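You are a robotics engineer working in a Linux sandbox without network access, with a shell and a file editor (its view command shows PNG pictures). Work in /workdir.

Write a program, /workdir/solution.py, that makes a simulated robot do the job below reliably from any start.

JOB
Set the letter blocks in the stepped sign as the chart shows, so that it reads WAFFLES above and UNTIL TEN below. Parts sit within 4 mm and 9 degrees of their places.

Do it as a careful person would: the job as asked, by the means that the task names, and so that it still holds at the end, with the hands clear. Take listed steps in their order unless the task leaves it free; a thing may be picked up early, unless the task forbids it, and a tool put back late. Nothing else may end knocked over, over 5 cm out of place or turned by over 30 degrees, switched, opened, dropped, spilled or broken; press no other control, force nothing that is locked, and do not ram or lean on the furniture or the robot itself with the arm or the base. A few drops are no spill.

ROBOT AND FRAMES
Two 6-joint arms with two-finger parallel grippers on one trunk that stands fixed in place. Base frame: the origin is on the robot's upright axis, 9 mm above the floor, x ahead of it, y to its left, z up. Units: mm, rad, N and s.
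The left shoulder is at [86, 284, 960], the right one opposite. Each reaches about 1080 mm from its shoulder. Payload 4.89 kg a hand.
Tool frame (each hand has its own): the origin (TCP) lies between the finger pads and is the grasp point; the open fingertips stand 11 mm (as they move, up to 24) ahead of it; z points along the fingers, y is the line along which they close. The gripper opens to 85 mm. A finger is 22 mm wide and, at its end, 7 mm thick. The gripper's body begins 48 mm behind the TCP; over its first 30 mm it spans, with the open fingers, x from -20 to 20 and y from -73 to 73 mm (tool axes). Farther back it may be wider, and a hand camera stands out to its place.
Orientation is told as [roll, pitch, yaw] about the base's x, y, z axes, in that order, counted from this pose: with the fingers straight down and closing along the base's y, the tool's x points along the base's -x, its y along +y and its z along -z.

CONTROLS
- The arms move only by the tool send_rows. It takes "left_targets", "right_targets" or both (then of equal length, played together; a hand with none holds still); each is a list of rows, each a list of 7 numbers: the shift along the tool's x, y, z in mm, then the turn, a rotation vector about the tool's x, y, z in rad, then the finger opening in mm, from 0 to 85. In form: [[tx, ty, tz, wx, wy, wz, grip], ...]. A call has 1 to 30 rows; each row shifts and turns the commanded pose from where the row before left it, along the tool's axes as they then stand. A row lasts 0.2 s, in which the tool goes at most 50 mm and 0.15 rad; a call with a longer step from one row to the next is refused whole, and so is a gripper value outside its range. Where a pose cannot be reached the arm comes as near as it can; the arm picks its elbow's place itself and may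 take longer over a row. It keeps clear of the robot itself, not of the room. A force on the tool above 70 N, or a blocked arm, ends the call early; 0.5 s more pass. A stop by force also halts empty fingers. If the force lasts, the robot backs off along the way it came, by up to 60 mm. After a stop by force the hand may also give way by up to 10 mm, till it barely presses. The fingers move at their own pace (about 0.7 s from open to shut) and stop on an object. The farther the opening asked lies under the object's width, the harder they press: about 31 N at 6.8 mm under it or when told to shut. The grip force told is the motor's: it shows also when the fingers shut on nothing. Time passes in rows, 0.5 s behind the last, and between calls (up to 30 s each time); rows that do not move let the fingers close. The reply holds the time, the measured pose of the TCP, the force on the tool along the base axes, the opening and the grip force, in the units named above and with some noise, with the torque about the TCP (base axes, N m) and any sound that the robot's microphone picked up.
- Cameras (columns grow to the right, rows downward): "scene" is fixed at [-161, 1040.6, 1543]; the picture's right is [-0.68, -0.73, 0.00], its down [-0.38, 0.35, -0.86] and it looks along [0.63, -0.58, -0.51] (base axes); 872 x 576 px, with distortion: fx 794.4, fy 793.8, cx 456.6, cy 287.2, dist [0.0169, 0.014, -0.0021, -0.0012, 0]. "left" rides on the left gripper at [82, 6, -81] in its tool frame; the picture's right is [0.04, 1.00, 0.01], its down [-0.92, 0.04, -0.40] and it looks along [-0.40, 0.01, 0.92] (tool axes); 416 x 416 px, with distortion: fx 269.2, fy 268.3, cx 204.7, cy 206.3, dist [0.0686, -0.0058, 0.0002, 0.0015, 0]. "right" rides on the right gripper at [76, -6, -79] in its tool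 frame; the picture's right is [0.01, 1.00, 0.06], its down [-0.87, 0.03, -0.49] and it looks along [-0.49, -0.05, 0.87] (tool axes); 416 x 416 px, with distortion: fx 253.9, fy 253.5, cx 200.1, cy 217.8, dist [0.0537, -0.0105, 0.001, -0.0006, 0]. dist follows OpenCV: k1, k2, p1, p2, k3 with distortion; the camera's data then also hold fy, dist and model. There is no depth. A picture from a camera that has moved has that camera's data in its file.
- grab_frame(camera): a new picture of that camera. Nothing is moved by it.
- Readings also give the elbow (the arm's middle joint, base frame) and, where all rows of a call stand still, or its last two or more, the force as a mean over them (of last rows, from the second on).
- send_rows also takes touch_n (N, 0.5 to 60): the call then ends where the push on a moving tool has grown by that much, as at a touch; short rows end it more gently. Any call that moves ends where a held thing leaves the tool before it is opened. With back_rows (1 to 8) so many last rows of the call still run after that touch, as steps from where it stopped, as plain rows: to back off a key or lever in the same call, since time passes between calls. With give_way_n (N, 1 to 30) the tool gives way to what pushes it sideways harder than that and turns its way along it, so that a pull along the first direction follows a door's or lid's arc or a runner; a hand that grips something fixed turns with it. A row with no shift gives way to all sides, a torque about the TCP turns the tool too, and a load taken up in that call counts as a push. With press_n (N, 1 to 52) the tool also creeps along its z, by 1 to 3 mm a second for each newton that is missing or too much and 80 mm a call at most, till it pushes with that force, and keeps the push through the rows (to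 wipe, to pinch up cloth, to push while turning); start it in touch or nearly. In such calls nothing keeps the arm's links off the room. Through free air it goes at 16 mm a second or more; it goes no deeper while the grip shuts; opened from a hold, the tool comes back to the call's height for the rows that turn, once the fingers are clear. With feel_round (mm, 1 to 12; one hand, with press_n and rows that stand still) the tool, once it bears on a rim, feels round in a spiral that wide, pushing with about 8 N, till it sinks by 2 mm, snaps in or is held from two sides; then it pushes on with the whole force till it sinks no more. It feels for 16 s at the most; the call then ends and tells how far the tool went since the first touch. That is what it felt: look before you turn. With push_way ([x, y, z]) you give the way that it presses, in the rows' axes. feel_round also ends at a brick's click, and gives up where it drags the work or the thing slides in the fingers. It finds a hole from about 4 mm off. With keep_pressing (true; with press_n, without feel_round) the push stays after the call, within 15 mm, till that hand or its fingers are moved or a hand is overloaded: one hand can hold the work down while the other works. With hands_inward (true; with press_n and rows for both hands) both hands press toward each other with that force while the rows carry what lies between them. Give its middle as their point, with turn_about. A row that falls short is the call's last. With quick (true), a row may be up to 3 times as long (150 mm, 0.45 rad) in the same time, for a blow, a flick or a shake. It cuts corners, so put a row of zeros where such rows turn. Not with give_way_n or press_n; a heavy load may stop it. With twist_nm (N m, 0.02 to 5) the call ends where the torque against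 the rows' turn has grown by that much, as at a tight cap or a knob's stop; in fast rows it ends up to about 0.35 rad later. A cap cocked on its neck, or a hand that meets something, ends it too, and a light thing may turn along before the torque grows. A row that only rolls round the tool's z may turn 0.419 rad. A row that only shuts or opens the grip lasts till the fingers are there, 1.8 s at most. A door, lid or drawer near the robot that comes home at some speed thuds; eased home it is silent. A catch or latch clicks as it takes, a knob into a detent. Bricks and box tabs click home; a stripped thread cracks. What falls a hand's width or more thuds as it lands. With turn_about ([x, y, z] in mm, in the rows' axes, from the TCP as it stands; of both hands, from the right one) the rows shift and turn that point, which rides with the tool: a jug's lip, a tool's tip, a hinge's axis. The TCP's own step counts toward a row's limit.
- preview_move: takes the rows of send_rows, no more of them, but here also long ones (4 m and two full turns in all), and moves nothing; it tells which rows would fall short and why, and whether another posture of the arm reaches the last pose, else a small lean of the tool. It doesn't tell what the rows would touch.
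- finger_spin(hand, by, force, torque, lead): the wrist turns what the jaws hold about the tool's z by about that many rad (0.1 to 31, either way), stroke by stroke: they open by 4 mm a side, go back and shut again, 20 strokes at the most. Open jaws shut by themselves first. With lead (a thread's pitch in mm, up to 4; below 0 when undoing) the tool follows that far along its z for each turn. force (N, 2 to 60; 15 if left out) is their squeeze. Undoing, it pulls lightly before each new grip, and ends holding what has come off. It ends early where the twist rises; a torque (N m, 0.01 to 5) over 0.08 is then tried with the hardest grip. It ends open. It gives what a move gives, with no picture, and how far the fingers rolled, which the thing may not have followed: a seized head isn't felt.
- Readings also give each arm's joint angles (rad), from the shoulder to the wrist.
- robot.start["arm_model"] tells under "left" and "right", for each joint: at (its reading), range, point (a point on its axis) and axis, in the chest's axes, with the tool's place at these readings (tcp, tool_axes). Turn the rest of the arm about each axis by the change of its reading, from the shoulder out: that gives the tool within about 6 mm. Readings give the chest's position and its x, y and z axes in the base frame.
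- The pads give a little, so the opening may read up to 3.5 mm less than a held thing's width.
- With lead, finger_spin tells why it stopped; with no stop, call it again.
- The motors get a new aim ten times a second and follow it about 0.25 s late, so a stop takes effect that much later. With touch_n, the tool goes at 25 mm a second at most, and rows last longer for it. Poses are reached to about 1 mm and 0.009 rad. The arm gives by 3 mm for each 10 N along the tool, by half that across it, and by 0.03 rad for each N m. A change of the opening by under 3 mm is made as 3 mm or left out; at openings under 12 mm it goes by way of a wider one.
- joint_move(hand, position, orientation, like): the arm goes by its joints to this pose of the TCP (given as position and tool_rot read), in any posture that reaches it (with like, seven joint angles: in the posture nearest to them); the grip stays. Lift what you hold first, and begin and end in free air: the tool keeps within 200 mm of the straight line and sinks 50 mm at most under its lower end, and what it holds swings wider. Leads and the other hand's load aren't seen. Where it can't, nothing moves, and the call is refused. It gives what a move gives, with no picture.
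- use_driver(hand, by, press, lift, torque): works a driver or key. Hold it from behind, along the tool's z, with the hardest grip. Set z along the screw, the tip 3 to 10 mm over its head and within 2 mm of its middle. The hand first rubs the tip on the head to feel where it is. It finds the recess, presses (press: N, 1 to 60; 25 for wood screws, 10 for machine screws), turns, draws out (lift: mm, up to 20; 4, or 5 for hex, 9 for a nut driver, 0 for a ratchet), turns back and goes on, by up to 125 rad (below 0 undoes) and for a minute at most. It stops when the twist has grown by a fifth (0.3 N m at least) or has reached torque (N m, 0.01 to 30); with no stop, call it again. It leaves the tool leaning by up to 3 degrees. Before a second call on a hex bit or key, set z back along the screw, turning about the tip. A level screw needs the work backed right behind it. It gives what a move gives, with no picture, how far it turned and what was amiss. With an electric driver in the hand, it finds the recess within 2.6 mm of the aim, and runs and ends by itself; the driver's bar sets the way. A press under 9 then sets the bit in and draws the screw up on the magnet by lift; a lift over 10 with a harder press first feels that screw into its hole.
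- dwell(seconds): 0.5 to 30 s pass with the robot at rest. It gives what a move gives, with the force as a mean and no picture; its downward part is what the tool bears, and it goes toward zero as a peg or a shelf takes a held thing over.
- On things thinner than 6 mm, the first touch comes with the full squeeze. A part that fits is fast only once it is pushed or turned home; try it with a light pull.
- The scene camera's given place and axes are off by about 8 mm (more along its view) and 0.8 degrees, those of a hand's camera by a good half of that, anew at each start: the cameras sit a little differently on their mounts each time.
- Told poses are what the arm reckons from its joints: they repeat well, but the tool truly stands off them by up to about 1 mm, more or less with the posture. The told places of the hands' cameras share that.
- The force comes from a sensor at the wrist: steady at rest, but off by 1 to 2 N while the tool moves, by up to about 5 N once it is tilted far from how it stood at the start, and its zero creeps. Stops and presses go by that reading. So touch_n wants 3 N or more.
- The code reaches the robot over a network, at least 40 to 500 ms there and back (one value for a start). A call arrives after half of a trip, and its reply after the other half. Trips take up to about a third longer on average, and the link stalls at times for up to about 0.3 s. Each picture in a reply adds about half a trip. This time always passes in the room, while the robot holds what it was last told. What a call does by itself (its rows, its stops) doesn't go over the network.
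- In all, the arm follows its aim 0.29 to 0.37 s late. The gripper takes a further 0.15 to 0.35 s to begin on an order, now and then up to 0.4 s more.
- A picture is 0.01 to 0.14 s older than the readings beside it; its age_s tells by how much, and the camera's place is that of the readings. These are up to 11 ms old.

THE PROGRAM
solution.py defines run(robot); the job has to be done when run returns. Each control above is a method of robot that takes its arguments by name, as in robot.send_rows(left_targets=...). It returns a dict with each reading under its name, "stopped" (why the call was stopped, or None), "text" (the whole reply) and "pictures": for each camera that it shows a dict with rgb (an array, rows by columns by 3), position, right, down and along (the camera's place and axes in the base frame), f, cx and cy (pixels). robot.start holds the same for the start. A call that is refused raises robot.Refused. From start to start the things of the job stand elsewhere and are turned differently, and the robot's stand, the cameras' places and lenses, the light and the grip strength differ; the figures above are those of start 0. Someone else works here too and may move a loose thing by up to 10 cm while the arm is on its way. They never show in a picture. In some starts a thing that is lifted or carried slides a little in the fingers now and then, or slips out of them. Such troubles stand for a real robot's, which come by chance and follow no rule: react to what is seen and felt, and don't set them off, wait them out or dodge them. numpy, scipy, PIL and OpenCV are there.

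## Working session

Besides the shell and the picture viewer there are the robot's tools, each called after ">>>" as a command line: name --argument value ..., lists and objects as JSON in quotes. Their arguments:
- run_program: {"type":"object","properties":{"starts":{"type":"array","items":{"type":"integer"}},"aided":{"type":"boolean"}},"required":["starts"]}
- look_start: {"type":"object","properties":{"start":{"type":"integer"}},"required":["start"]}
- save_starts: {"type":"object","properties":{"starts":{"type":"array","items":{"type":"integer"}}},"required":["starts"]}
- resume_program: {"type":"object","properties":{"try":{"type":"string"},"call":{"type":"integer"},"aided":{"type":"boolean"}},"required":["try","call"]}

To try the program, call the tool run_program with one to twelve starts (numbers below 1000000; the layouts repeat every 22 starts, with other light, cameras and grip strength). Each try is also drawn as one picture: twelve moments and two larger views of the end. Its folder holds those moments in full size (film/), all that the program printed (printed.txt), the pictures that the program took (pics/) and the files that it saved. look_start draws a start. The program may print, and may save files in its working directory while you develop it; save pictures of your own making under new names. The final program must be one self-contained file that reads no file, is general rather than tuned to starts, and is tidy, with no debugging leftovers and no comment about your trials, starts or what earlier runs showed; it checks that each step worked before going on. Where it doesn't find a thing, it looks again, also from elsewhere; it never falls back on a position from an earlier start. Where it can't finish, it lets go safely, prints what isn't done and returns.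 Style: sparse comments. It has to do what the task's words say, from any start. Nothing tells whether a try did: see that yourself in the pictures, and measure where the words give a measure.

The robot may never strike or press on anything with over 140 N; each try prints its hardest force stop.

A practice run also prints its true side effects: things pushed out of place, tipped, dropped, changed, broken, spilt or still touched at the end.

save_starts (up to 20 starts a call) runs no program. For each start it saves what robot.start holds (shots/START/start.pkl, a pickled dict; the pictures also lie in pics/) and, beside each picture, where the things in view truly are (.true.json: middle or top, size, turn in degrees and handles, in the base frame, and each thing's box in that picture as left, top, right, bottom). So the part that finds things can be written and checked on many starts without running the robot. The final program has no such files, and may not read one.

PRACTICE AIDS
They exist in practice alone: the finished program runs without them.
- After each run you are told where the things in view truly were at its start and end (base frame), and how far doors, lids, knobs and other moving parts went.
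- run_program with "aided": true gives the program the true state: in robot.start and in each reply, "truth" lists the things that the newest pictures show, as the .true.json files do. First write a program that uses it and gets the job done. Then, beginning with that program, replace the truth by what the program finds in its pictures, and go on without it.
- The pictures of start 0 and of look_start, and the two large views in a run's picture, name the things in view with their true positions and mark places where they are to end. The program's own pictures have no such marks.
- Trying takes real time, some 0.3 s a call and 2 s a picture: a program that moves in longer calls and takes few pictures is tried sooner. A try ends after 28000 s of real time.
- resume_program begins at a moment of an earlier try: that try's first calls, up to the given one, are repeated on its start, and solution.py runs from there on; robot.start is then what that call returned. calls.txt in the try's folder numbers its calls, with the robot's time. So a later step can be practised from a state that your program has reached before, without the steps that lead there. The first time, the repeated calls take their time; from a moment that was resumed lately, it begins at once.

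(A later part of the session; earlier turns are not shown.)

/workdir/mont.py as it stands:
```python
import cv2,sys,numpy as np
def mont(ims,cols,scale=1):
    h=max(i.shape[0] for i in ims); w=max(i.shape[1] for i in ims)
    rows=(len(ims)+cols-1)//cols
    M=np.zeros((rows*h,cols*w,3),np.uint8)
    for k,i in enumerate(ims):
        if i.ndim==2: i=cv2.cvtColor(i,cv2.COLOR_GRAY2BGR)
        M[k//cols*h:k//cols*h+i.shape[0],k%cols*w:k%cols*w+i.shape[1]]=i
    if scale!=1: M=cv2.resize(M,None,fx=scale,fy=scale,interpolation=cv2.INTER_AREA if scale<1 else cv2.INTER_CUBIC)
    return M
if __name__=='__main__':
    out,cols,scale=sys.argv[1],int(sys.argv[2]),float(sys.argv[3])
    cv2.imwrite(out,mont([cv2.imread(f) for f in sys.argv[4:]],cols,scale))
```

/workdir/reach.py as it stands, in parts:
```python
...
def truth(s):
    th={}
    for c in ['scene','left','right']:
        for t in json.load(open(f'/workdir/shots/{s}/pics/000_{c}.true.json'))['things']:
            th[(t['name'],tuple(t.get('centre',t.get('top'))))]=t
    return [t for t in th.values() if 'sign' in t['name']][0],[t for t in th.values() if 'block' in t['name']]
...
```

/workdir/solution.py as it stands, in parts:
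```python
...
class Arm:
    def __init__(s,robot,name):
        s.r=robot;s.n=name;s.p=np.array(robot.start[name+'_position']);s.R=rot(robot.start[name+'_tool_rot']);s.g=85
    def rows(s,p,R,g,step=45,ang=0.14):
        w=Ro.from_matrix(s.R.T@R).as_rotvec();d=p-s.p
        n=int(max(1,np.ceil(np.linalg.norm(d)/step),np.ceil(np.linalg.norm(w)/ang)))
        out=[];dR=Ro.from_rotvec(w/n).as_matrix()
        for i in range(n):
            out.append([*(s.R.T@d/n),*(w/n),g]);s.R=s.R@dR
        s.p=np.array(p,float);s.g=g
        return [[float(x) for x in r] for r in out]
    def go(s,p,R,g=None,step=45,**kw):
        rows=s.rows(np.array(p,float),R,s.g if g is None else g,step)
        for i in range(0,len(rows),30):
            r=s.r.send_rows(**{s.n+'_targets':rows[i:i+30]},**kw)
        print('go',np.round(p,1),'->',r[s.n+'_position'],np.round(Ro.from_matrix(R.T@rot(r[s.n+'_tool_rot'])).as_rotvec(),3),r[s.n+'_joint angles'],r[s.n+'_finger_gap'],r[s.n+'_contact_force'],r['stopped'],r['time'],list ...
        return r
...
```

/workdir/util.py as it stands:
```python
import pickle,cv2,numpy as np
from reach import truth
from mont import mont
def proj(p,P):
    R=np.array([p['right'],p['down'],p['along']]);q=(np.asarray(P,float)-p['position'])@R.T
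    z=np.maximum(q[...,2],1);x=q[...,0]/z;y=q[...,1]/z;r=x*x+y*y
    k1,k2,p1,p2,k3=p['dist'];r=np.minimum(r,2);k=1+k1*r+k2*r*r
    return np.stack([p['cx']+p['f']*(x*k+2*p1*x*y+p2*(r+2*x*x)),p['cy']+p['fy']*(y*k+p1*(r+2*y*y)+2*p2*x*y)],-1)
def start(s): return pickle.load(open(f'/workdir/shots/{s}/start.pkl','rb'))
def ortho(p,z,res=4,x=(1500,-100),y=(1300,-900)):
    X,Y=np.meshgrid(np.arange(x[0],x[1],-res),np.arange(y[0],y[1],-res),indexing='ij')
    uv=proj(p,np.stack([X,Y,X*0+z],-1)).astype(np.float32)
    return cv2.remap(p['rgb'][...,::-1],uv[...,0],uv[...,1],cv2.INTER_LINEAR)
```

View /workdir/tmp/a.jpg

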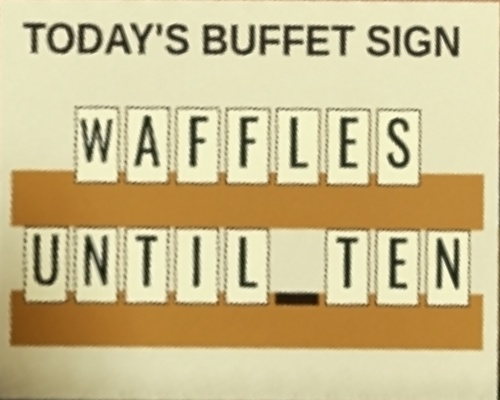

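```bash
cd /workdir; mkdir -p src; cat > src/p1_base.py <<'E'
"""Sets letter blocks in a stepped sign so that it reads WAFFLES above and UNTIL TEN below.

Lengths are in mm, angles in rad and poses are 4x4 matrices in the base frame. The frame of a
block, of the sign and of the chart has x to the reader's right, y away from the reader and z up.
"""
import itertools

import cv2
import numpy as np
from scipy import ndimage
from scipy.optimize import least_squares
from scipy.spatial.transform import Rotation

LINES = ("UNTIL TEN", "WAFFLES")

# Proportions of the parts; their common scale is measured.
BLOCK = np.array([32.0, 12.0, 48.0])
PITCH = 39.0
POCKET = np.array([34.0, 14.0, 12.0])
ROW_Y = (-28.0, 28.0)
ROW_Z = (26.0, 62.0)
SIGN_PARTS = (((-180, -50, 0), (180, 50, 14)), ((-180, -44, 14), (180, -12, 26)),
              ((-180, 12, 14), (180, 50, 50)), ((-180, 12, 50), (180, 44, 62)))
CHART = np.array([430.0, 155.0, 268.0])
USUAL_TABLE_HEIGHT = 740.0

X, Y, Z = np.eye(3)
FINGERS_DOWN = np.diag([-1.0, 1.0, -1.0])
CORNERS = np.array(list(itertools.product((-1.0, 1.0), repeat=3)))


class Trouble(Exception):
    """A step did not work."""


# ---------------------------------------------------------------- geometry

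def turn(vector):
    return Rotation.from_rotvec(vector).as_matrix()


def pose(position=(0, 0, 0), axes=np.eye(3)):
    position, axes = np.asarray(position, float), np.asarray(axes, float)
    out = np.zeros(np.broadcast_shapes(position.shape[:-1], axes.shape[:-2]) + (4, 4))
    out[..., :3, :3], out[..., :3, 3], out[..., 3, 3] = axes, position, 1
    return out


def flat_pose(x, y, z, yaw):
    x, y, z, yaw = np.broadcast_arrays(x, y, z, yaw)
    return pose(np.stack([x, y, z], -1), turn(yaw[..., None] * Z))


def inverse(frame):
    return np.linalg.inv(frame)


def apply(frame, points):
    """Points (n, 3) of one frame or of a stack of frames, in the parent frame."""
    return np.asarray(points) @ np.swapaxes(frame[..., :3, :3], -1, -2) + frame[..., None, :3, 3]


def shifted(frame, shift):
    return pose(frame[..., :3, 3] + shift, frame[..., :3, :3])


def nudged(frame, step):
    """The frame after steps (dx, dy, dyaw) on the table."""
    step = np.asarray(step, float)
    return pose(frame[:3, 3] + step * [1, 1, 0], turn(step * Z) @ frame[:3, :3])


def heading(vector):
    return np.arctan2(vector[..., 1], vector[..., 0])


def norm(vectors):
    return np.linalg.norm(vectors, axis=-1)


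def unit(vectors):
    return vectors / np.maximum(norm(vectors), 1e-9)[..., None]


def difference(a, b):
    """Distance and angle between two poses."""
    return norm(a[:3, 3] - b[:3, 3]), Rotation.from_matrix(a[:3, :3].T @ b[:3, :3]).magnitude()


def grid(*axes):
    return np.stack(np.meshgrid(*axes, indexing="ij"), -1).reshape(-1, len(axes)).astype(float)


def ramp(value, zero, one):
    return np.clip((value - zero) / (one - zero), 0, 1)


def climb(score, start, steps, rounds):
    """Pattern search for the greatest score; score takes a stack of parameter rows."""
    best = np.array(start, float)
    pattern = grid(*[(0, -1, 1)] * len(best)) * steps
    for _ in range(rounds):
        for _ in range(8):
            values = score(best + pattern)
            index = int(np.argmax(values))
            best = best + pattern[index]
            if index == 0:
                break
        pattern = pattern / 2
    return best, float(values[index])


class Box:
    def __init__(self, frame, half):
        self.frame, self.half = frame, np.asarray(half, float)

    @classmethod
    def between(cls, frame, low, high):
        low, high = np.asarray(low, float), np.asarray(high, float)
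        return cls(frame @ pose((low + high) / 2), (high - low) / 2)

    def local(self, points):
        return (points - self.frame[:3, 3]) @ self.frame[:3, :3]

    def corners(self, grow=0.0):
        return apply(self.frame, CORNERS * (self.half + grow))

    def distance(self, points):
        beyond = np.abs(self.local(points)) - self.half
        return norm(np.maximum(beyond, 0)) + np.minimum(beyond.max(-1), 0)

    def hides(self, eye, points, grow=0.0):
        """Whether the box stands between the eye and each point."""
        start = self.local(eye)
        way = self.local(points) - start
        way = np.where(np.abs(way) < 1e-9, 1e-9, way)
        a, b = (-self.half - grow - start) / way, (self.half + grow - start) / way
        enter, leave = np.minimum(a, b).max(-1), np.maximum(a, b).min(-1)
        return (enter < leave) & (enter < 1) & (leave > 0)


def hidden(boxes, eye, points, grow=0.0):
    out = np.zeros(np.broadcast_shapes(np.shape(eye), np.shape(points))[:-1], bool)
    for box in boxes:
        out |= box.hides(eye, points, grow)
    return out


# ---------------------------------------------------------------- the arm's shape

def fingertip(gap):
    """How far the fingertips stand ahead of the TCP at this opening."""
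    return np.sqrt(57.5 ** 2 - (gap / 2 - 5.7) ** 2) - 33.0


def finger_balls(gap):
    """Balls (x, y, z, radius) in the tool frame that stand for both fingers."""
    side, tip = gap / 2, fingertip(gap)
    balls = [(x, side + 3.6, tip - back, 3.6) for x in (-8, 0, 8) for back in (3, 9, 16, 24, 33)]
    balls += [(x, side + out, tip - back, radius) for x in (-3, 3)
              for out, back, radius in ((8, 20, 6), (11, 30, 7), (14, 40, 9), (24, 51, 9))]
    balls += [(x, side + 8, tip - 46, 8) for x in (-12, 12)]
    balls += [(x, side * 0.6 + 10, tip - 64, 10) for x in (-10, 10)]
    balls += [(0, side * 0.6 + 41, tip - 68, 12), (0, 62, -80, 14)]
    balls = np.array(balls, float)
    return np.vstack([balls, balls * [1, -1, 1, 1]])


class Kinematics:
    """Postures are (heading, shoulder, elbow, wrist pitch from level, wrist roll, spin)."""

    LEAST_ELBOW = 0.16
    MOST_SPIN = 2.95

    def __init__(self, model, chest):
        points, axes = np.array(model["point"]), np.array(model["axis"])
        across = axes[1]
        self.shoulder = points[0] + chest
        self.upper = norm(np.cross(points[3] - points[1], across))
        self.fore = norm(np.cross(points[4] - points[3], across))
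        self.offset = (points[5] - points[0]) @ across
        self.wrist = norm(np.cross(points[6] - points[5], axes[6]))
        self.tool = abs((points[5] - model["tcp"]) @ axes[6])

    def chain(self, postures):
        """Tool poses, the joints (elbow and three at the wrist) and the arm's sideways axis."""
        head, lift, elbow, pitch, roll, spin = np.moveaxis(np.asarray(postures)[..., None], -2, 0)
        out, across = np.cos(head) * X + np.sin(head) * Y, np.cos(head) * Y - np.sin(head) * X
        axes = turn(head * Z) @ turn(pitch * Y) @ turn(roll * X) @ turn(spin * Z) @ FINGERS_DOWN
        first = self.shoulder + self.upper * (np.sin(lift) * out + np.cos(lift) * Z)
        second = first + self.fore * (np.sin(lift + elbow) * out + np.cos(lift + elbow) * Z)
        third = second + self.offset * across
        fourth = third + self.wrist * (np.cos(pitch) * out - np.sin(pitch) * Z)
        return pose(fourth + self.tool * axes[..., 2], axes), (first, second, third, fourth), across

    def tool_pose(self, postures):
        return self.chain(postures)[0]

    def solve(self, tools):
        """Postures for tool poses, and whether each can be taken."""
        along = tools[..., :3, 2]
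        centre = tools[..., :3, 3] - self.tool * along - self.shoulder
        head = heading(centre) - np.arcsin(np.clip(self.offset / norm(centre[..., :2]), -1, 1))
        rest = turn(-head[..., None] * Z) @ tools[..., :3, :3] @ FINGERS_DOWN
        pitch = np.arctan2(rest[..., 0, 2], rest[..., 2, 2])
        roll = -np.arcsin(np.clip(rest[..., 1, 2], -1, 1))
        spin = np.arctan2(rest[..., 1, 0], rest[..., 1, 1])
        out = centre[..., 0] * np.cos(head) + centre[..., 1] * np.sin(head) - self.wrist * np.cos(pitch)
        up = centre[..., 2] + self.wrist * np.sin(pitch)
        cosine = (out ** 2 + up ** 2 - self.upper ** 2 - self.fore ** 2) / (2 * self.upper * self.fore)
        elbow = np.arccos(np.clip(cosine, -1, 1))
        lift = np.arctan2(out, up) - np.arctan2(self.fore * np.sin(elbow), self.upper + self.fore * np.cos(elbow))
        fine = ((elbow > self.LEAST_ELBOW) & (elbow < 2.6) & (np.abs(spin) < self.MOST_SPIN) & (lift > -0.6)
                & (np.abs(roll) < 1.1) & (pitch < 0.9) & (pitch > -1.3) & (out > 150))
        return np.stack([head, lift, elbow, pitch, roll, spin], -1), fine

    def link_balls(self, postures):
        """Centres (postures, n, 3) and radii of balls that stand for the arm's links."""
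        tools, (elbow, second, third, fourth), across = self.chain(postures)
        inward, along = np.sign(self.offset) * across, tools[..., :3, 2]
        ahead = (fourth - third) / self.wrist
        balls = [(elbow + (second - elbow) * share, 48) for share in np.linspace(0.15, 1, 8)]
        balls += [(elbow, 68), (elbow + 135 * inward, 68), (second - 15 * inward, 48), (second + 65 * inward, 44)]
        balls += [(third + step * ahead, 47) for step in (-20, 15, 50)]
        balls += [(fourth + step * along, 46) for step in (-20, 15, 50, 85)]
        return np.stack([centre for centre, _ in balls], -2), np.array([radius for _, radius in balls], float)


E
cat > src/p2_view.py <<'E'
# ---------------------------------------------------------------- pictures

def chroma(rgb):
    """Redness, blueness, and a greenness that warm and cool light leave nearly alone."""
    logs = np.log(cv2.GaussianBlur(rgb.astype(np.float32), (0, 0), 0.7) + 8)
    red, blue = logs[..., 0] - logs[..., 1], logs[..., 2] - logs[..., 1]
    return np.dstack([red, blue, -0.72 * red - 0.28 * blue])


class Camera:
    """What is learnt about one camera: how it really sits, and how it shows colours."""

    def __init__(self):
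        self.correction = np.zeros(6)
        self.table = self.white = None

    @staticmethod
    def mount(correction):
        return pose(correction[:3], turn(correction[3:]))

    def learn_colours(self, views):
        colours = np.concatenate([view.chroma[view.clear] for view in views])
        rgb = np.concatenate([view.rgb[view.clear] for view in views])
        lit = rgb[:, 1] > 40
        colours, rgb = colours[lit], rgb[lit]
        green = colours[:, 2] - 0.3 * colours[:, 0]
        self.table = np.median(colours[green > np.percentile(green, 93) - 0.06], 0)
        pale = (colours[:, 2] < self.table[2] - 0.05) & (colours[:, 0] - colours[:, 1] < 0.4) & (rgb.max(1) < 250)
        light = rgb[pale].min(1)
        self.white = np.median(colours[pale][light >= np.percentile(light, 90)], 0) if pale.any() else np.zeros(3)
        self.white[2] = min(self.white[2], self.table[2] - 0.07)


class View:
    """One picture, with maps of where it shows table, wood and pale things."""

    def __init__(self, picture, camera, tool=None, gap=85.0):
        self.camera, self.tool = camera, tool
        self.rgb = np.asarray(picture["rgb"])
        self.size = np.array(self.rgb.shape[1::-1])
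        left, _, right = np.linalg.svd(np.array([picture[key] for key in ("right", "down", "along")], float).T)
        self.told = pose(picture["position"], left @ right)
        self.focal = np.array([picture["f"], picture.get("fy", picture["f"])])
        self.centre = np.array([picture["cx"], picture["cy"]])
        self.dist = np.array(picture.get("dist", np.zeros(5)), float)
        self.frame = self.told @ camera.mount(camera.correction)
        self.chroma = chroma(self.rgb)
        self.clear = np.ones(self.rgb.shape[:2], bool) if tool is None else ~self.finger_mask(gap)
        if camera.table is None:
            camera.learn_colours([self])
        self.refresh()

    def finger_mask(self, gap):
        mask = np.zeros(self.rgb.shape[:2], np.uint8)
        spare = 1.0 if self.camera.correction.any() else 7.0
        balls = finger_balls(gap)
        shell = unit(np.vstack([CORNERS, np.eye(3), -np.eye(3)]))
        for ball in balls[balls[:, 2] > -45]:
            self.paint(mask, apply(self.tool, ball[:3] + shell * (ball[3] + spare)))
        return ndimage.binary_closing(np.pad(mask, 6, "edge"), iterations=5)[6:-6, 6:-6]

    def refresh(self):
        """Takes over what has been learnt about the camera."""
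        camera = self.camera
        self.frame = self.told @ camera.mount(camera.correction)
        contrast = camera.table[2] - camera.white[2]
        red, blue, green = np.moveaxis((self.chroma - camera.white.astype(np.float32)) / np.float32(contrast), -1, 0)
        self.green = ramp(green, 0.35, 0.65) * ramp(red, 0.5, 0.2) * ramp(blue, 0.6, 0.2)
        self.light = self.rgb.astype(np.float32).mean(2)
        table = (self.green > 0.9) & self.clear
        self.level = float(np.median(self.light[table])) if table.any() else 80.0
        self.wood = ramp(red, 0.9, 1.4)
        self.bright_wood = self.wood * ramp(self.rgb[..., 0] / np.float32(self.level), 0.7, 1.1)

    @property
    def eye(self):
        return self.frame[:3, 3]

    def pixels(self, local):
        """Pixels of points given in the camera's own frame."""
        depth = np.maximum(local[..., 2], 1.0)
        x, y = np.clip(local[..., 0] / depth, -9, 9), np.clip(local[..., 1] / depth, -9, 9)
        k1, k2, p1, p2, k3 = self.dist
        r = np.minimum(x * x + y * y, 2.0)
        gain = 1 + r * (k1 + r * (k2 + r * k3))
        return np.stack([x * gain + 2 * p1 * x * y + p2 * (r + 2 * x * x),
                         y * gain + 2 * p2 * x * y + p1 * (r + 2 * y * y)], -1) * self.focal + self.centre

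    def project(self, points, frame=None):
        frame = self.frame if frame is None else frame
        return self.pixels((points - frame[:3, 3]) @ frame[:3, :3])

    def shows(self, pixels, border=2):
        """Whether pixels lie in the picture and off the fingers."""
        inside = ((pixels >= border) & (pixels <= self.size - 1 - border)).all(-1)
        index = np.clip(np.rint(pixels), 0, self.size - 1).astype(int)
        return inside & self.clear[index[..., 1], index[..., 0]]

    def paint(self, image, points, value=1):
        """Fills the outline of a convex thing."""
        outline = cv2.convexHull(np.rint(self.project(points) * 8).astype(np.int32))
        cv2.fillConvexPoly(image, outline, value, shift=3)

    def at(self, image, points):
        """A map's values at points in space, and whether each point is in view."""
        pixels = self.project(points)
        return sample(image, pixels), self.shows(pixels)


def sample(image, pixels):
    flat = pixels.reshape(-1, 2).astype(np.float32)
    padded = np.zeros((len(flat) // 1024 + 1, 1024, 2), np.float32)
    padded.reshape(-1, 2)[:len(flat)] = flat
    values = cv2.remap(np.asarray(image, np.float32), padded, None, cv2.INTER_LINEAR)
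    return values.reshape((-1,) + image.shape[2:])[:len(flat)].reshape(pixels.shape[:-1] + image.shape[2:])


E
cat > src/p3_room.py <<'E'
# ---------------------------------------------------------------- table and chart

class Table:
    """The table top. Its frame has x from the robot's side to the far wall."""

    CELL = 5.0

    def __init__(self, views, height):
        self.height = height
        xs, ys = np.arange(0, 1700, self.CELL), np.arange(-1200, 1400, self.CELL)
        cells = grid(xs, ys, [height]).reshape(len(xs), len(ys), 3)
        votes = np.zeros(cells.shape[:2])
        for view in views:
            green, seen = view.at(view.green, cells)
            votes += seen * np.where(green > 0.5, 1.0, -0.3) * (0.7 if view.tool is None else 1.0)
        top = ndimage.binary_opening(votes > 0.15, iterations=3)
        labels, _ = ndimage.label(ndimage.binary_dilation(top, iterations=4))
        top &= labels == np.argmax(np.bincount(labels[top], minlength=1))
        if top.sum() * self.CELL ** 2 < 1e5:
            raise Trouble("the table is not in view")
        rim = cells[top & ~ndimage.binary_erosion(top)]
        yaws = np.radians(np.arange(-90, 90, 0.25))
        spans = np.percentile(rim @ turn(yaws[:, None] * Z), (0.5, 99.5), axis=1)
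        sizes = spans[1] - spans[0]
        best = np.argmin(np.where(sizes[:, 0] <= sizes[:, 1], sizes[:, 0] * sizes[:, 1], np.inf))
        axes = turn(yaws[best] * Z)
        self.yaw, self.half = yaws[best], sizes[best, :2] / 2
        self.frame = pose(axes @ spans[:, best].mean(0), axes)

    def inset(self, points):
        """How far points lie inside the table's outline."""
        return (self.half - np.abs((points - self.frame[:3, 3]) @ self.frame[:3, :2])).min(-1)

    def spots(self, step, border, height=0.0):
        """A grid of points over the table."""
        axes = [np.linspace(border - half, half - border, int(2 * (half - border) / step) + 1) for half in self.half]
        return apply(self.frame, grid(*axes, [height]))

    def boxes(self):
        """The top, the walls behind it and at its right end, and the door's fittings in that wall."""
        deep, wide = self.half
        return [Box.between(self.frame, (-1500, -1500, -200), (1500, 1500, 0)),
                Box.between(self.frame, (deep, -1500, -200), (deep + 500, 1500, 1500)),
                Box.between(self.frame, (-1500, -wide - 500, -200), (1500, -wide, 1500)),
                Box.between(self.frame, (-1500, -wide - 500, -200), (-deep - 20, 45 - wide, 350))]


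class Chart:
    """The leaning chart, found by its two orange bands on white; its frame is at its lower edge."""

    def __init__(self, views, table):
        self.views, self.height = views, table.height
        spots = table.spots(20, 60)
        spots = spots[np.abs((spots - table.frame[:3, 3]) @ table.frame[:3, 1]) < table.half[1] - 200]
        tries = np.array([(x, y, table.yaw - np.pi / 2 + yaw, 1) for x, y, _ in spots
                          for yaw in np.radians(np.arange(-35, 36, 7))])
        scores = np.concatenate([self.score(part, 5) for part in np.array_split(tries, 10)])
        fits = [climb(lambda rows: self.score(rows, 15), start, (8, 8, 0.04, 0.02), 3)
                for start in tries[np.argsort(-scores)[:4]]]
        (x, y, yaw, scale), self.quality = max(fits, key=lambda fit: fit[1])
        self.frame, self.size = flat_pose(x, y, self.height, yaw), CHART * scale

    def score(self, rows, count):
        frames = flat_pose(rows[:, 0], rows[:, 1], self.height, rows[:, 2])
        frames[:, :3, :3] *= np.clip(rows[:, 3, None, None], 0.92, 1.08)
        along = np.linspace(-0.46, 0.46, count)
        sides = np.linspace(0.02, 0.6, count // 2)

        def face(across, up):
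            return grid(across, up)[:, [0, 1, 1]] * CHART

        bands = face(along, (0.145, 0.23, 0.445, 0.525))
        white = np.vstack([face(along, (0.015, 0.11, 0.8)), face((-0.49, 0.49), sides)])
        around = np.vstack([grid(along * CHART[0], (-4, -14), [0]), face((-0.515, 0.515), sides)])
        total = 0.0
        for view in self.views:
            blank = (1 - view.wood) * (1 - view.green) * ramp(view.light / view.level, 0.6, 1.0)
            for image, points in ((view.bright_wood, bands), (blank, white), (view.green, around)):
                values, seen = view.at(image, apply(frames, points))
                total = total + ((values - 0.4) * seen).mean(1)
        return total

    def boxes(self):
        wide, deep, high = self.size
        slope = self.frame @ pose(axes=turn(-np.arctan2(deep, high) * X))
        return [Box.between(slope, (-wide / 2, 0, 0), (wide / 2, 60, np.hypot(deep, high))),
                Box.between(self.frame, (-wide / 2, 0, 0), (wide / 2, deep + 30, 4)),
                Box.between(self.frame, (-wide / 2, deep * 0.6, 0), (wide / 2, deep + 30, high * 0.6))]


E
cat > build.py <<'E'
import glob,sys
parts=sorted(glob.glob('/workdir/src/p*.py'))
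code=''.join(open(p).read() for p in parts).rstrip()+'\n'
open('/workdir/lib.py','w').write(code)
for extra in sys.argv[1:]: code+='\n\n'+open(extra).read()
open('/workdir/solution.py','w').write(code)
E
python3 build.py; cat > t_room.py <<'E'
from util import *
from lib import *
import os,time
ims=[]
for s in sorted(map(int,os.listdir('shots')),key=lambda s:(s%22,s)):
    d=start(s);V=[];t=time.time()
    for c in ['scene','left','right']:
        tool=None if c=='scene' else pose(d[c+'_position'],Rotation.from_euler('xyz',d[c+'_tool_rot']).as_matrix()@FINGERS_DOWN)
        V.append(View(d['pictures'][c],Camera(),tool))
    T=Table(V,740);C=Chart(V,T)
    sg,bl=truth(s);P=np.array([b['centre'] for b in bl]);loc=(P-T.frame[:3,3])@T.frame[:3,:3]
    print(s%22,s,T.frame[:2,3].round(),round(np.degrees(T.yaw),1),(T.half*2).round(),'ch',C.frame[:2,3].round(),round(np.degrees(heading(C.frame[:3,0]))),C.size[0].round(),round(C.quality,1),'wall',round(loc[:,1].min()+T.half[1]),'chd',round(C.boxes()[1].distance(P*[1,1,0]+[0,0,740]).min()))
    v=V[0];im=v.rgb[...,::-1].copy();im[v.green>0.5]//=2
    cv2.polylines(im,[v.project(apply(T.frame,np.array([[1,1,0],[1,-1,0],[-1,-1,0],[-1,1,0]])*[*T.half,0])).astype(np.int32)],1,(0,0,255),2)
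    cv2.polylines(im,[v.project(apply(C.frame,np.array([[-.5,0,0],[.5,0,0],[.5,1,1],[-.5,1,1]])*C.size)).astype(np.int32)],1,(255,0,255),2)
    cv2.putText(im,str(s),(5,50),0,2,(255,255,255),3);ims.append(im)
cv2.imwrite('tmp/a.jpg',mont(ims,6,0.33));print(time.time()-t)
E
python3 t_room.py
```

```text
0 0 [872. 265.] 14.5 [ 713. 1209.] ch [974. 216.] -74 447.0 2.3 wall 271 chd 72
0 22 [829. 237.] 13.8 [ 857. 1197.] ch [985. 210.] -74 443.0 1.3 wall 283 chd 86
0 1012 [857. 279.] 15.2 [ 733. 1248.] ch [963. 210.] -74 452.0 1.2 wall 273 chd 62
1 1 [867. 272.] 15.0 [ 779. 1225.] ch [973. 337.] -62 432.0 2.4 wall 156 chd 68
1 1013 [889. 242.] 14.0 [ 699. 1197.] ch [961. 299.] -61 419.0 1.5 wall 177 chd 39
2 2 [924.  54.] -1.0 [ 711. 1190.] ch [1033.  133.] -95 439.0 1.9 wall 104 chd 63
2 1014 [922.   7.] -2.8 [ 712. 1205.] ch [1032.   90.] -90 441.0 1.6 wall 156 chd 20
3 3 [933. 281.] 13.8 [ 722. 1202.] ch [1007.  253.] -70 430.0 2.2 wall 169 chd 34
3 1015 [952. 260.] 13.5 [ 726. 1206.] ch [1021.  229.] -71 432.0 1.1 wall 196 chd 43
4 4 [780. 534.] 33.8 [ 707. 1196.] ch [843. 597.] -57 454.0 2.6 wall 153 chd 44
5 5 [ 967. -148.] -10.0 [ 762. 1234.] ch [1058. -255.] -97 443.0 1.4 wall 166 chd 88
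6 6 [954.  94.] -1.0 [ 705. 1202.] ch [1055.   -8.] -87 434.0 1.6 wall 111 chd 58
7 7 [957. -62.] 1.8 [ 724. 1629.] ch [1043.  184.] -85 432.0 1.4 wall 723 chd 35
8 8 [775. 485.] 32.0 [ 709. 1211.] ch [803. 584.] -60 426.0 2.1 wall 113 chd 51
9 9 [817. 422.] 31.5 [ 753. 1344.] ch [802. 635.] -71 406.0 1.9 wall 282 chd 69
10 10 [921.   2.] -2.5 [ 727. 1168.] ch [1019.  -22.] -86 439.0 1.2 wall 125 chd 93
10 1000 [910.  19.] -2.2 [ 721. 1214.] ch [1011.   24.] -88 411.0 1.6 wall 130 chd 85
11 11 [930. 189.] 13.0 [ 717. 1137.] ch [1018.  214.] -75 404.0 2.1 wall 138 chd 56
11 33 [928. 185.] 13.2 [ 711. 1147.] ch [1007.  207.] -75 406.0 1.5 wall 148 chd 46
11 1001 [925. 209.] 12.8 [ 721. 1186.] ch [997. 205.] -75 396.0 1.9 wall 142 chd 36
12 12 [897.  29.] -6.8 [ 813. 1202.] ch [964. 149.] -92 441.0 1.0 wall 114 chd 27
12 1002 [958.   7.] -5.0 [ 750. 1237.] ch [1004.  114.] -93 411.0 1.2 wall 153 chd 70
13 13 [987. 109.] 3.2 [ 711. 1162.] ch [1097.  204.] -98 432.0 1.5 wall 129 chd 126
13 1003 [984. 136.] 3.0 [ 696. 1236.] ch [1106.  282.] -99 396.0 1.4 wall 139 chd 144
14 14 [944. 102.] 1.8 [ 749. 1222.] ch [1079.  132.] -92 400.0 1.2 wall 261 chd 106
14 36 [933.  91.] 3.7 [ 740. 1206.] ch [1071.   89.] -89 398.0 1.5 wall 274 chd 71
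14 58 [925.  91.] 2.5 [ 709. 1199.] ch [1048.   88.] -90 396.0 1.8 wall 264 chd 57
14 1004 [944.  98.] 2.0 [ 741. 1212.] ch [831. 128.] -111 432.0 0.6 wall 262 chd 0
15 15 [910. 284.] 14.8 [ 722. 1206.] ch [985. 331.] -71 454.0 1.8 wall 131 chd 47
15 1005 [903. 301.] 14.3 [ 712. 1201.] ch [984. 337.] -71 449.0 2.7 wall 109 chd 44
16 16 [966. 212.] 6.0 [ 741. 1248.] ch [1087.  298.] -78 415.0 1.6 wall 146 chd 76
16 1006 [1068.  198.] 5.8 [ 969. 1199.] ch [1043.  281.] -78 406.0 2.0 wall 145 chd 41
17 17 [934.   1.] -3.5 [ 705. 1210.] ch [1020.  -30.] -81 426.0 1.5 wall 122 chd 78
17 1007 [924. -41.] -2.2 [ 728. 1226.] ch [1022.  -56.] -80 441.0 1.6 wall 176 chd 91
18 18 [929. 220.] 13.2 [ 719. 1201.] ch [1040.  168.] -84 432.0 2.1 wall 263 chd 56
18 1008 [945. 160.] 12.5 [ 734. 1382.] ch [1054.  161.] -83 436.0 1.5 wall 412 chd 70
19 19 [938. 117.] 4.0 [ 701. 1205.] ch [990.  82.] -91 447.0 2.3 wall 201 chd 63
19 1009 [932. 143.] 4.8 [ 706. 1204.] ch [991. 102.] -90 449.0 2.2 wall 177 chd 64
20 20 [927. 205.] 9.0 [ 710. 1182.] ch [1043.  132.] -69 396.0 1.3 wall 148 chd 76
20 1010 [918. 198.] 10.8 [ 731. 1205.] ch [1047.  125.] -68 402.0 1.8 wall 169 chd 80
21 21 [885. 223.] 11.5 [ 720. 1227.] ch [988. 161.] -74 400.0 1.8 wall 142 chd 105
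21 1011 [916. 202.] 10.2 [ 767. 1191.] ch [1011.  135.] -74 398.0 1.4 wall 147 chd 93
0.6187396049499512
```

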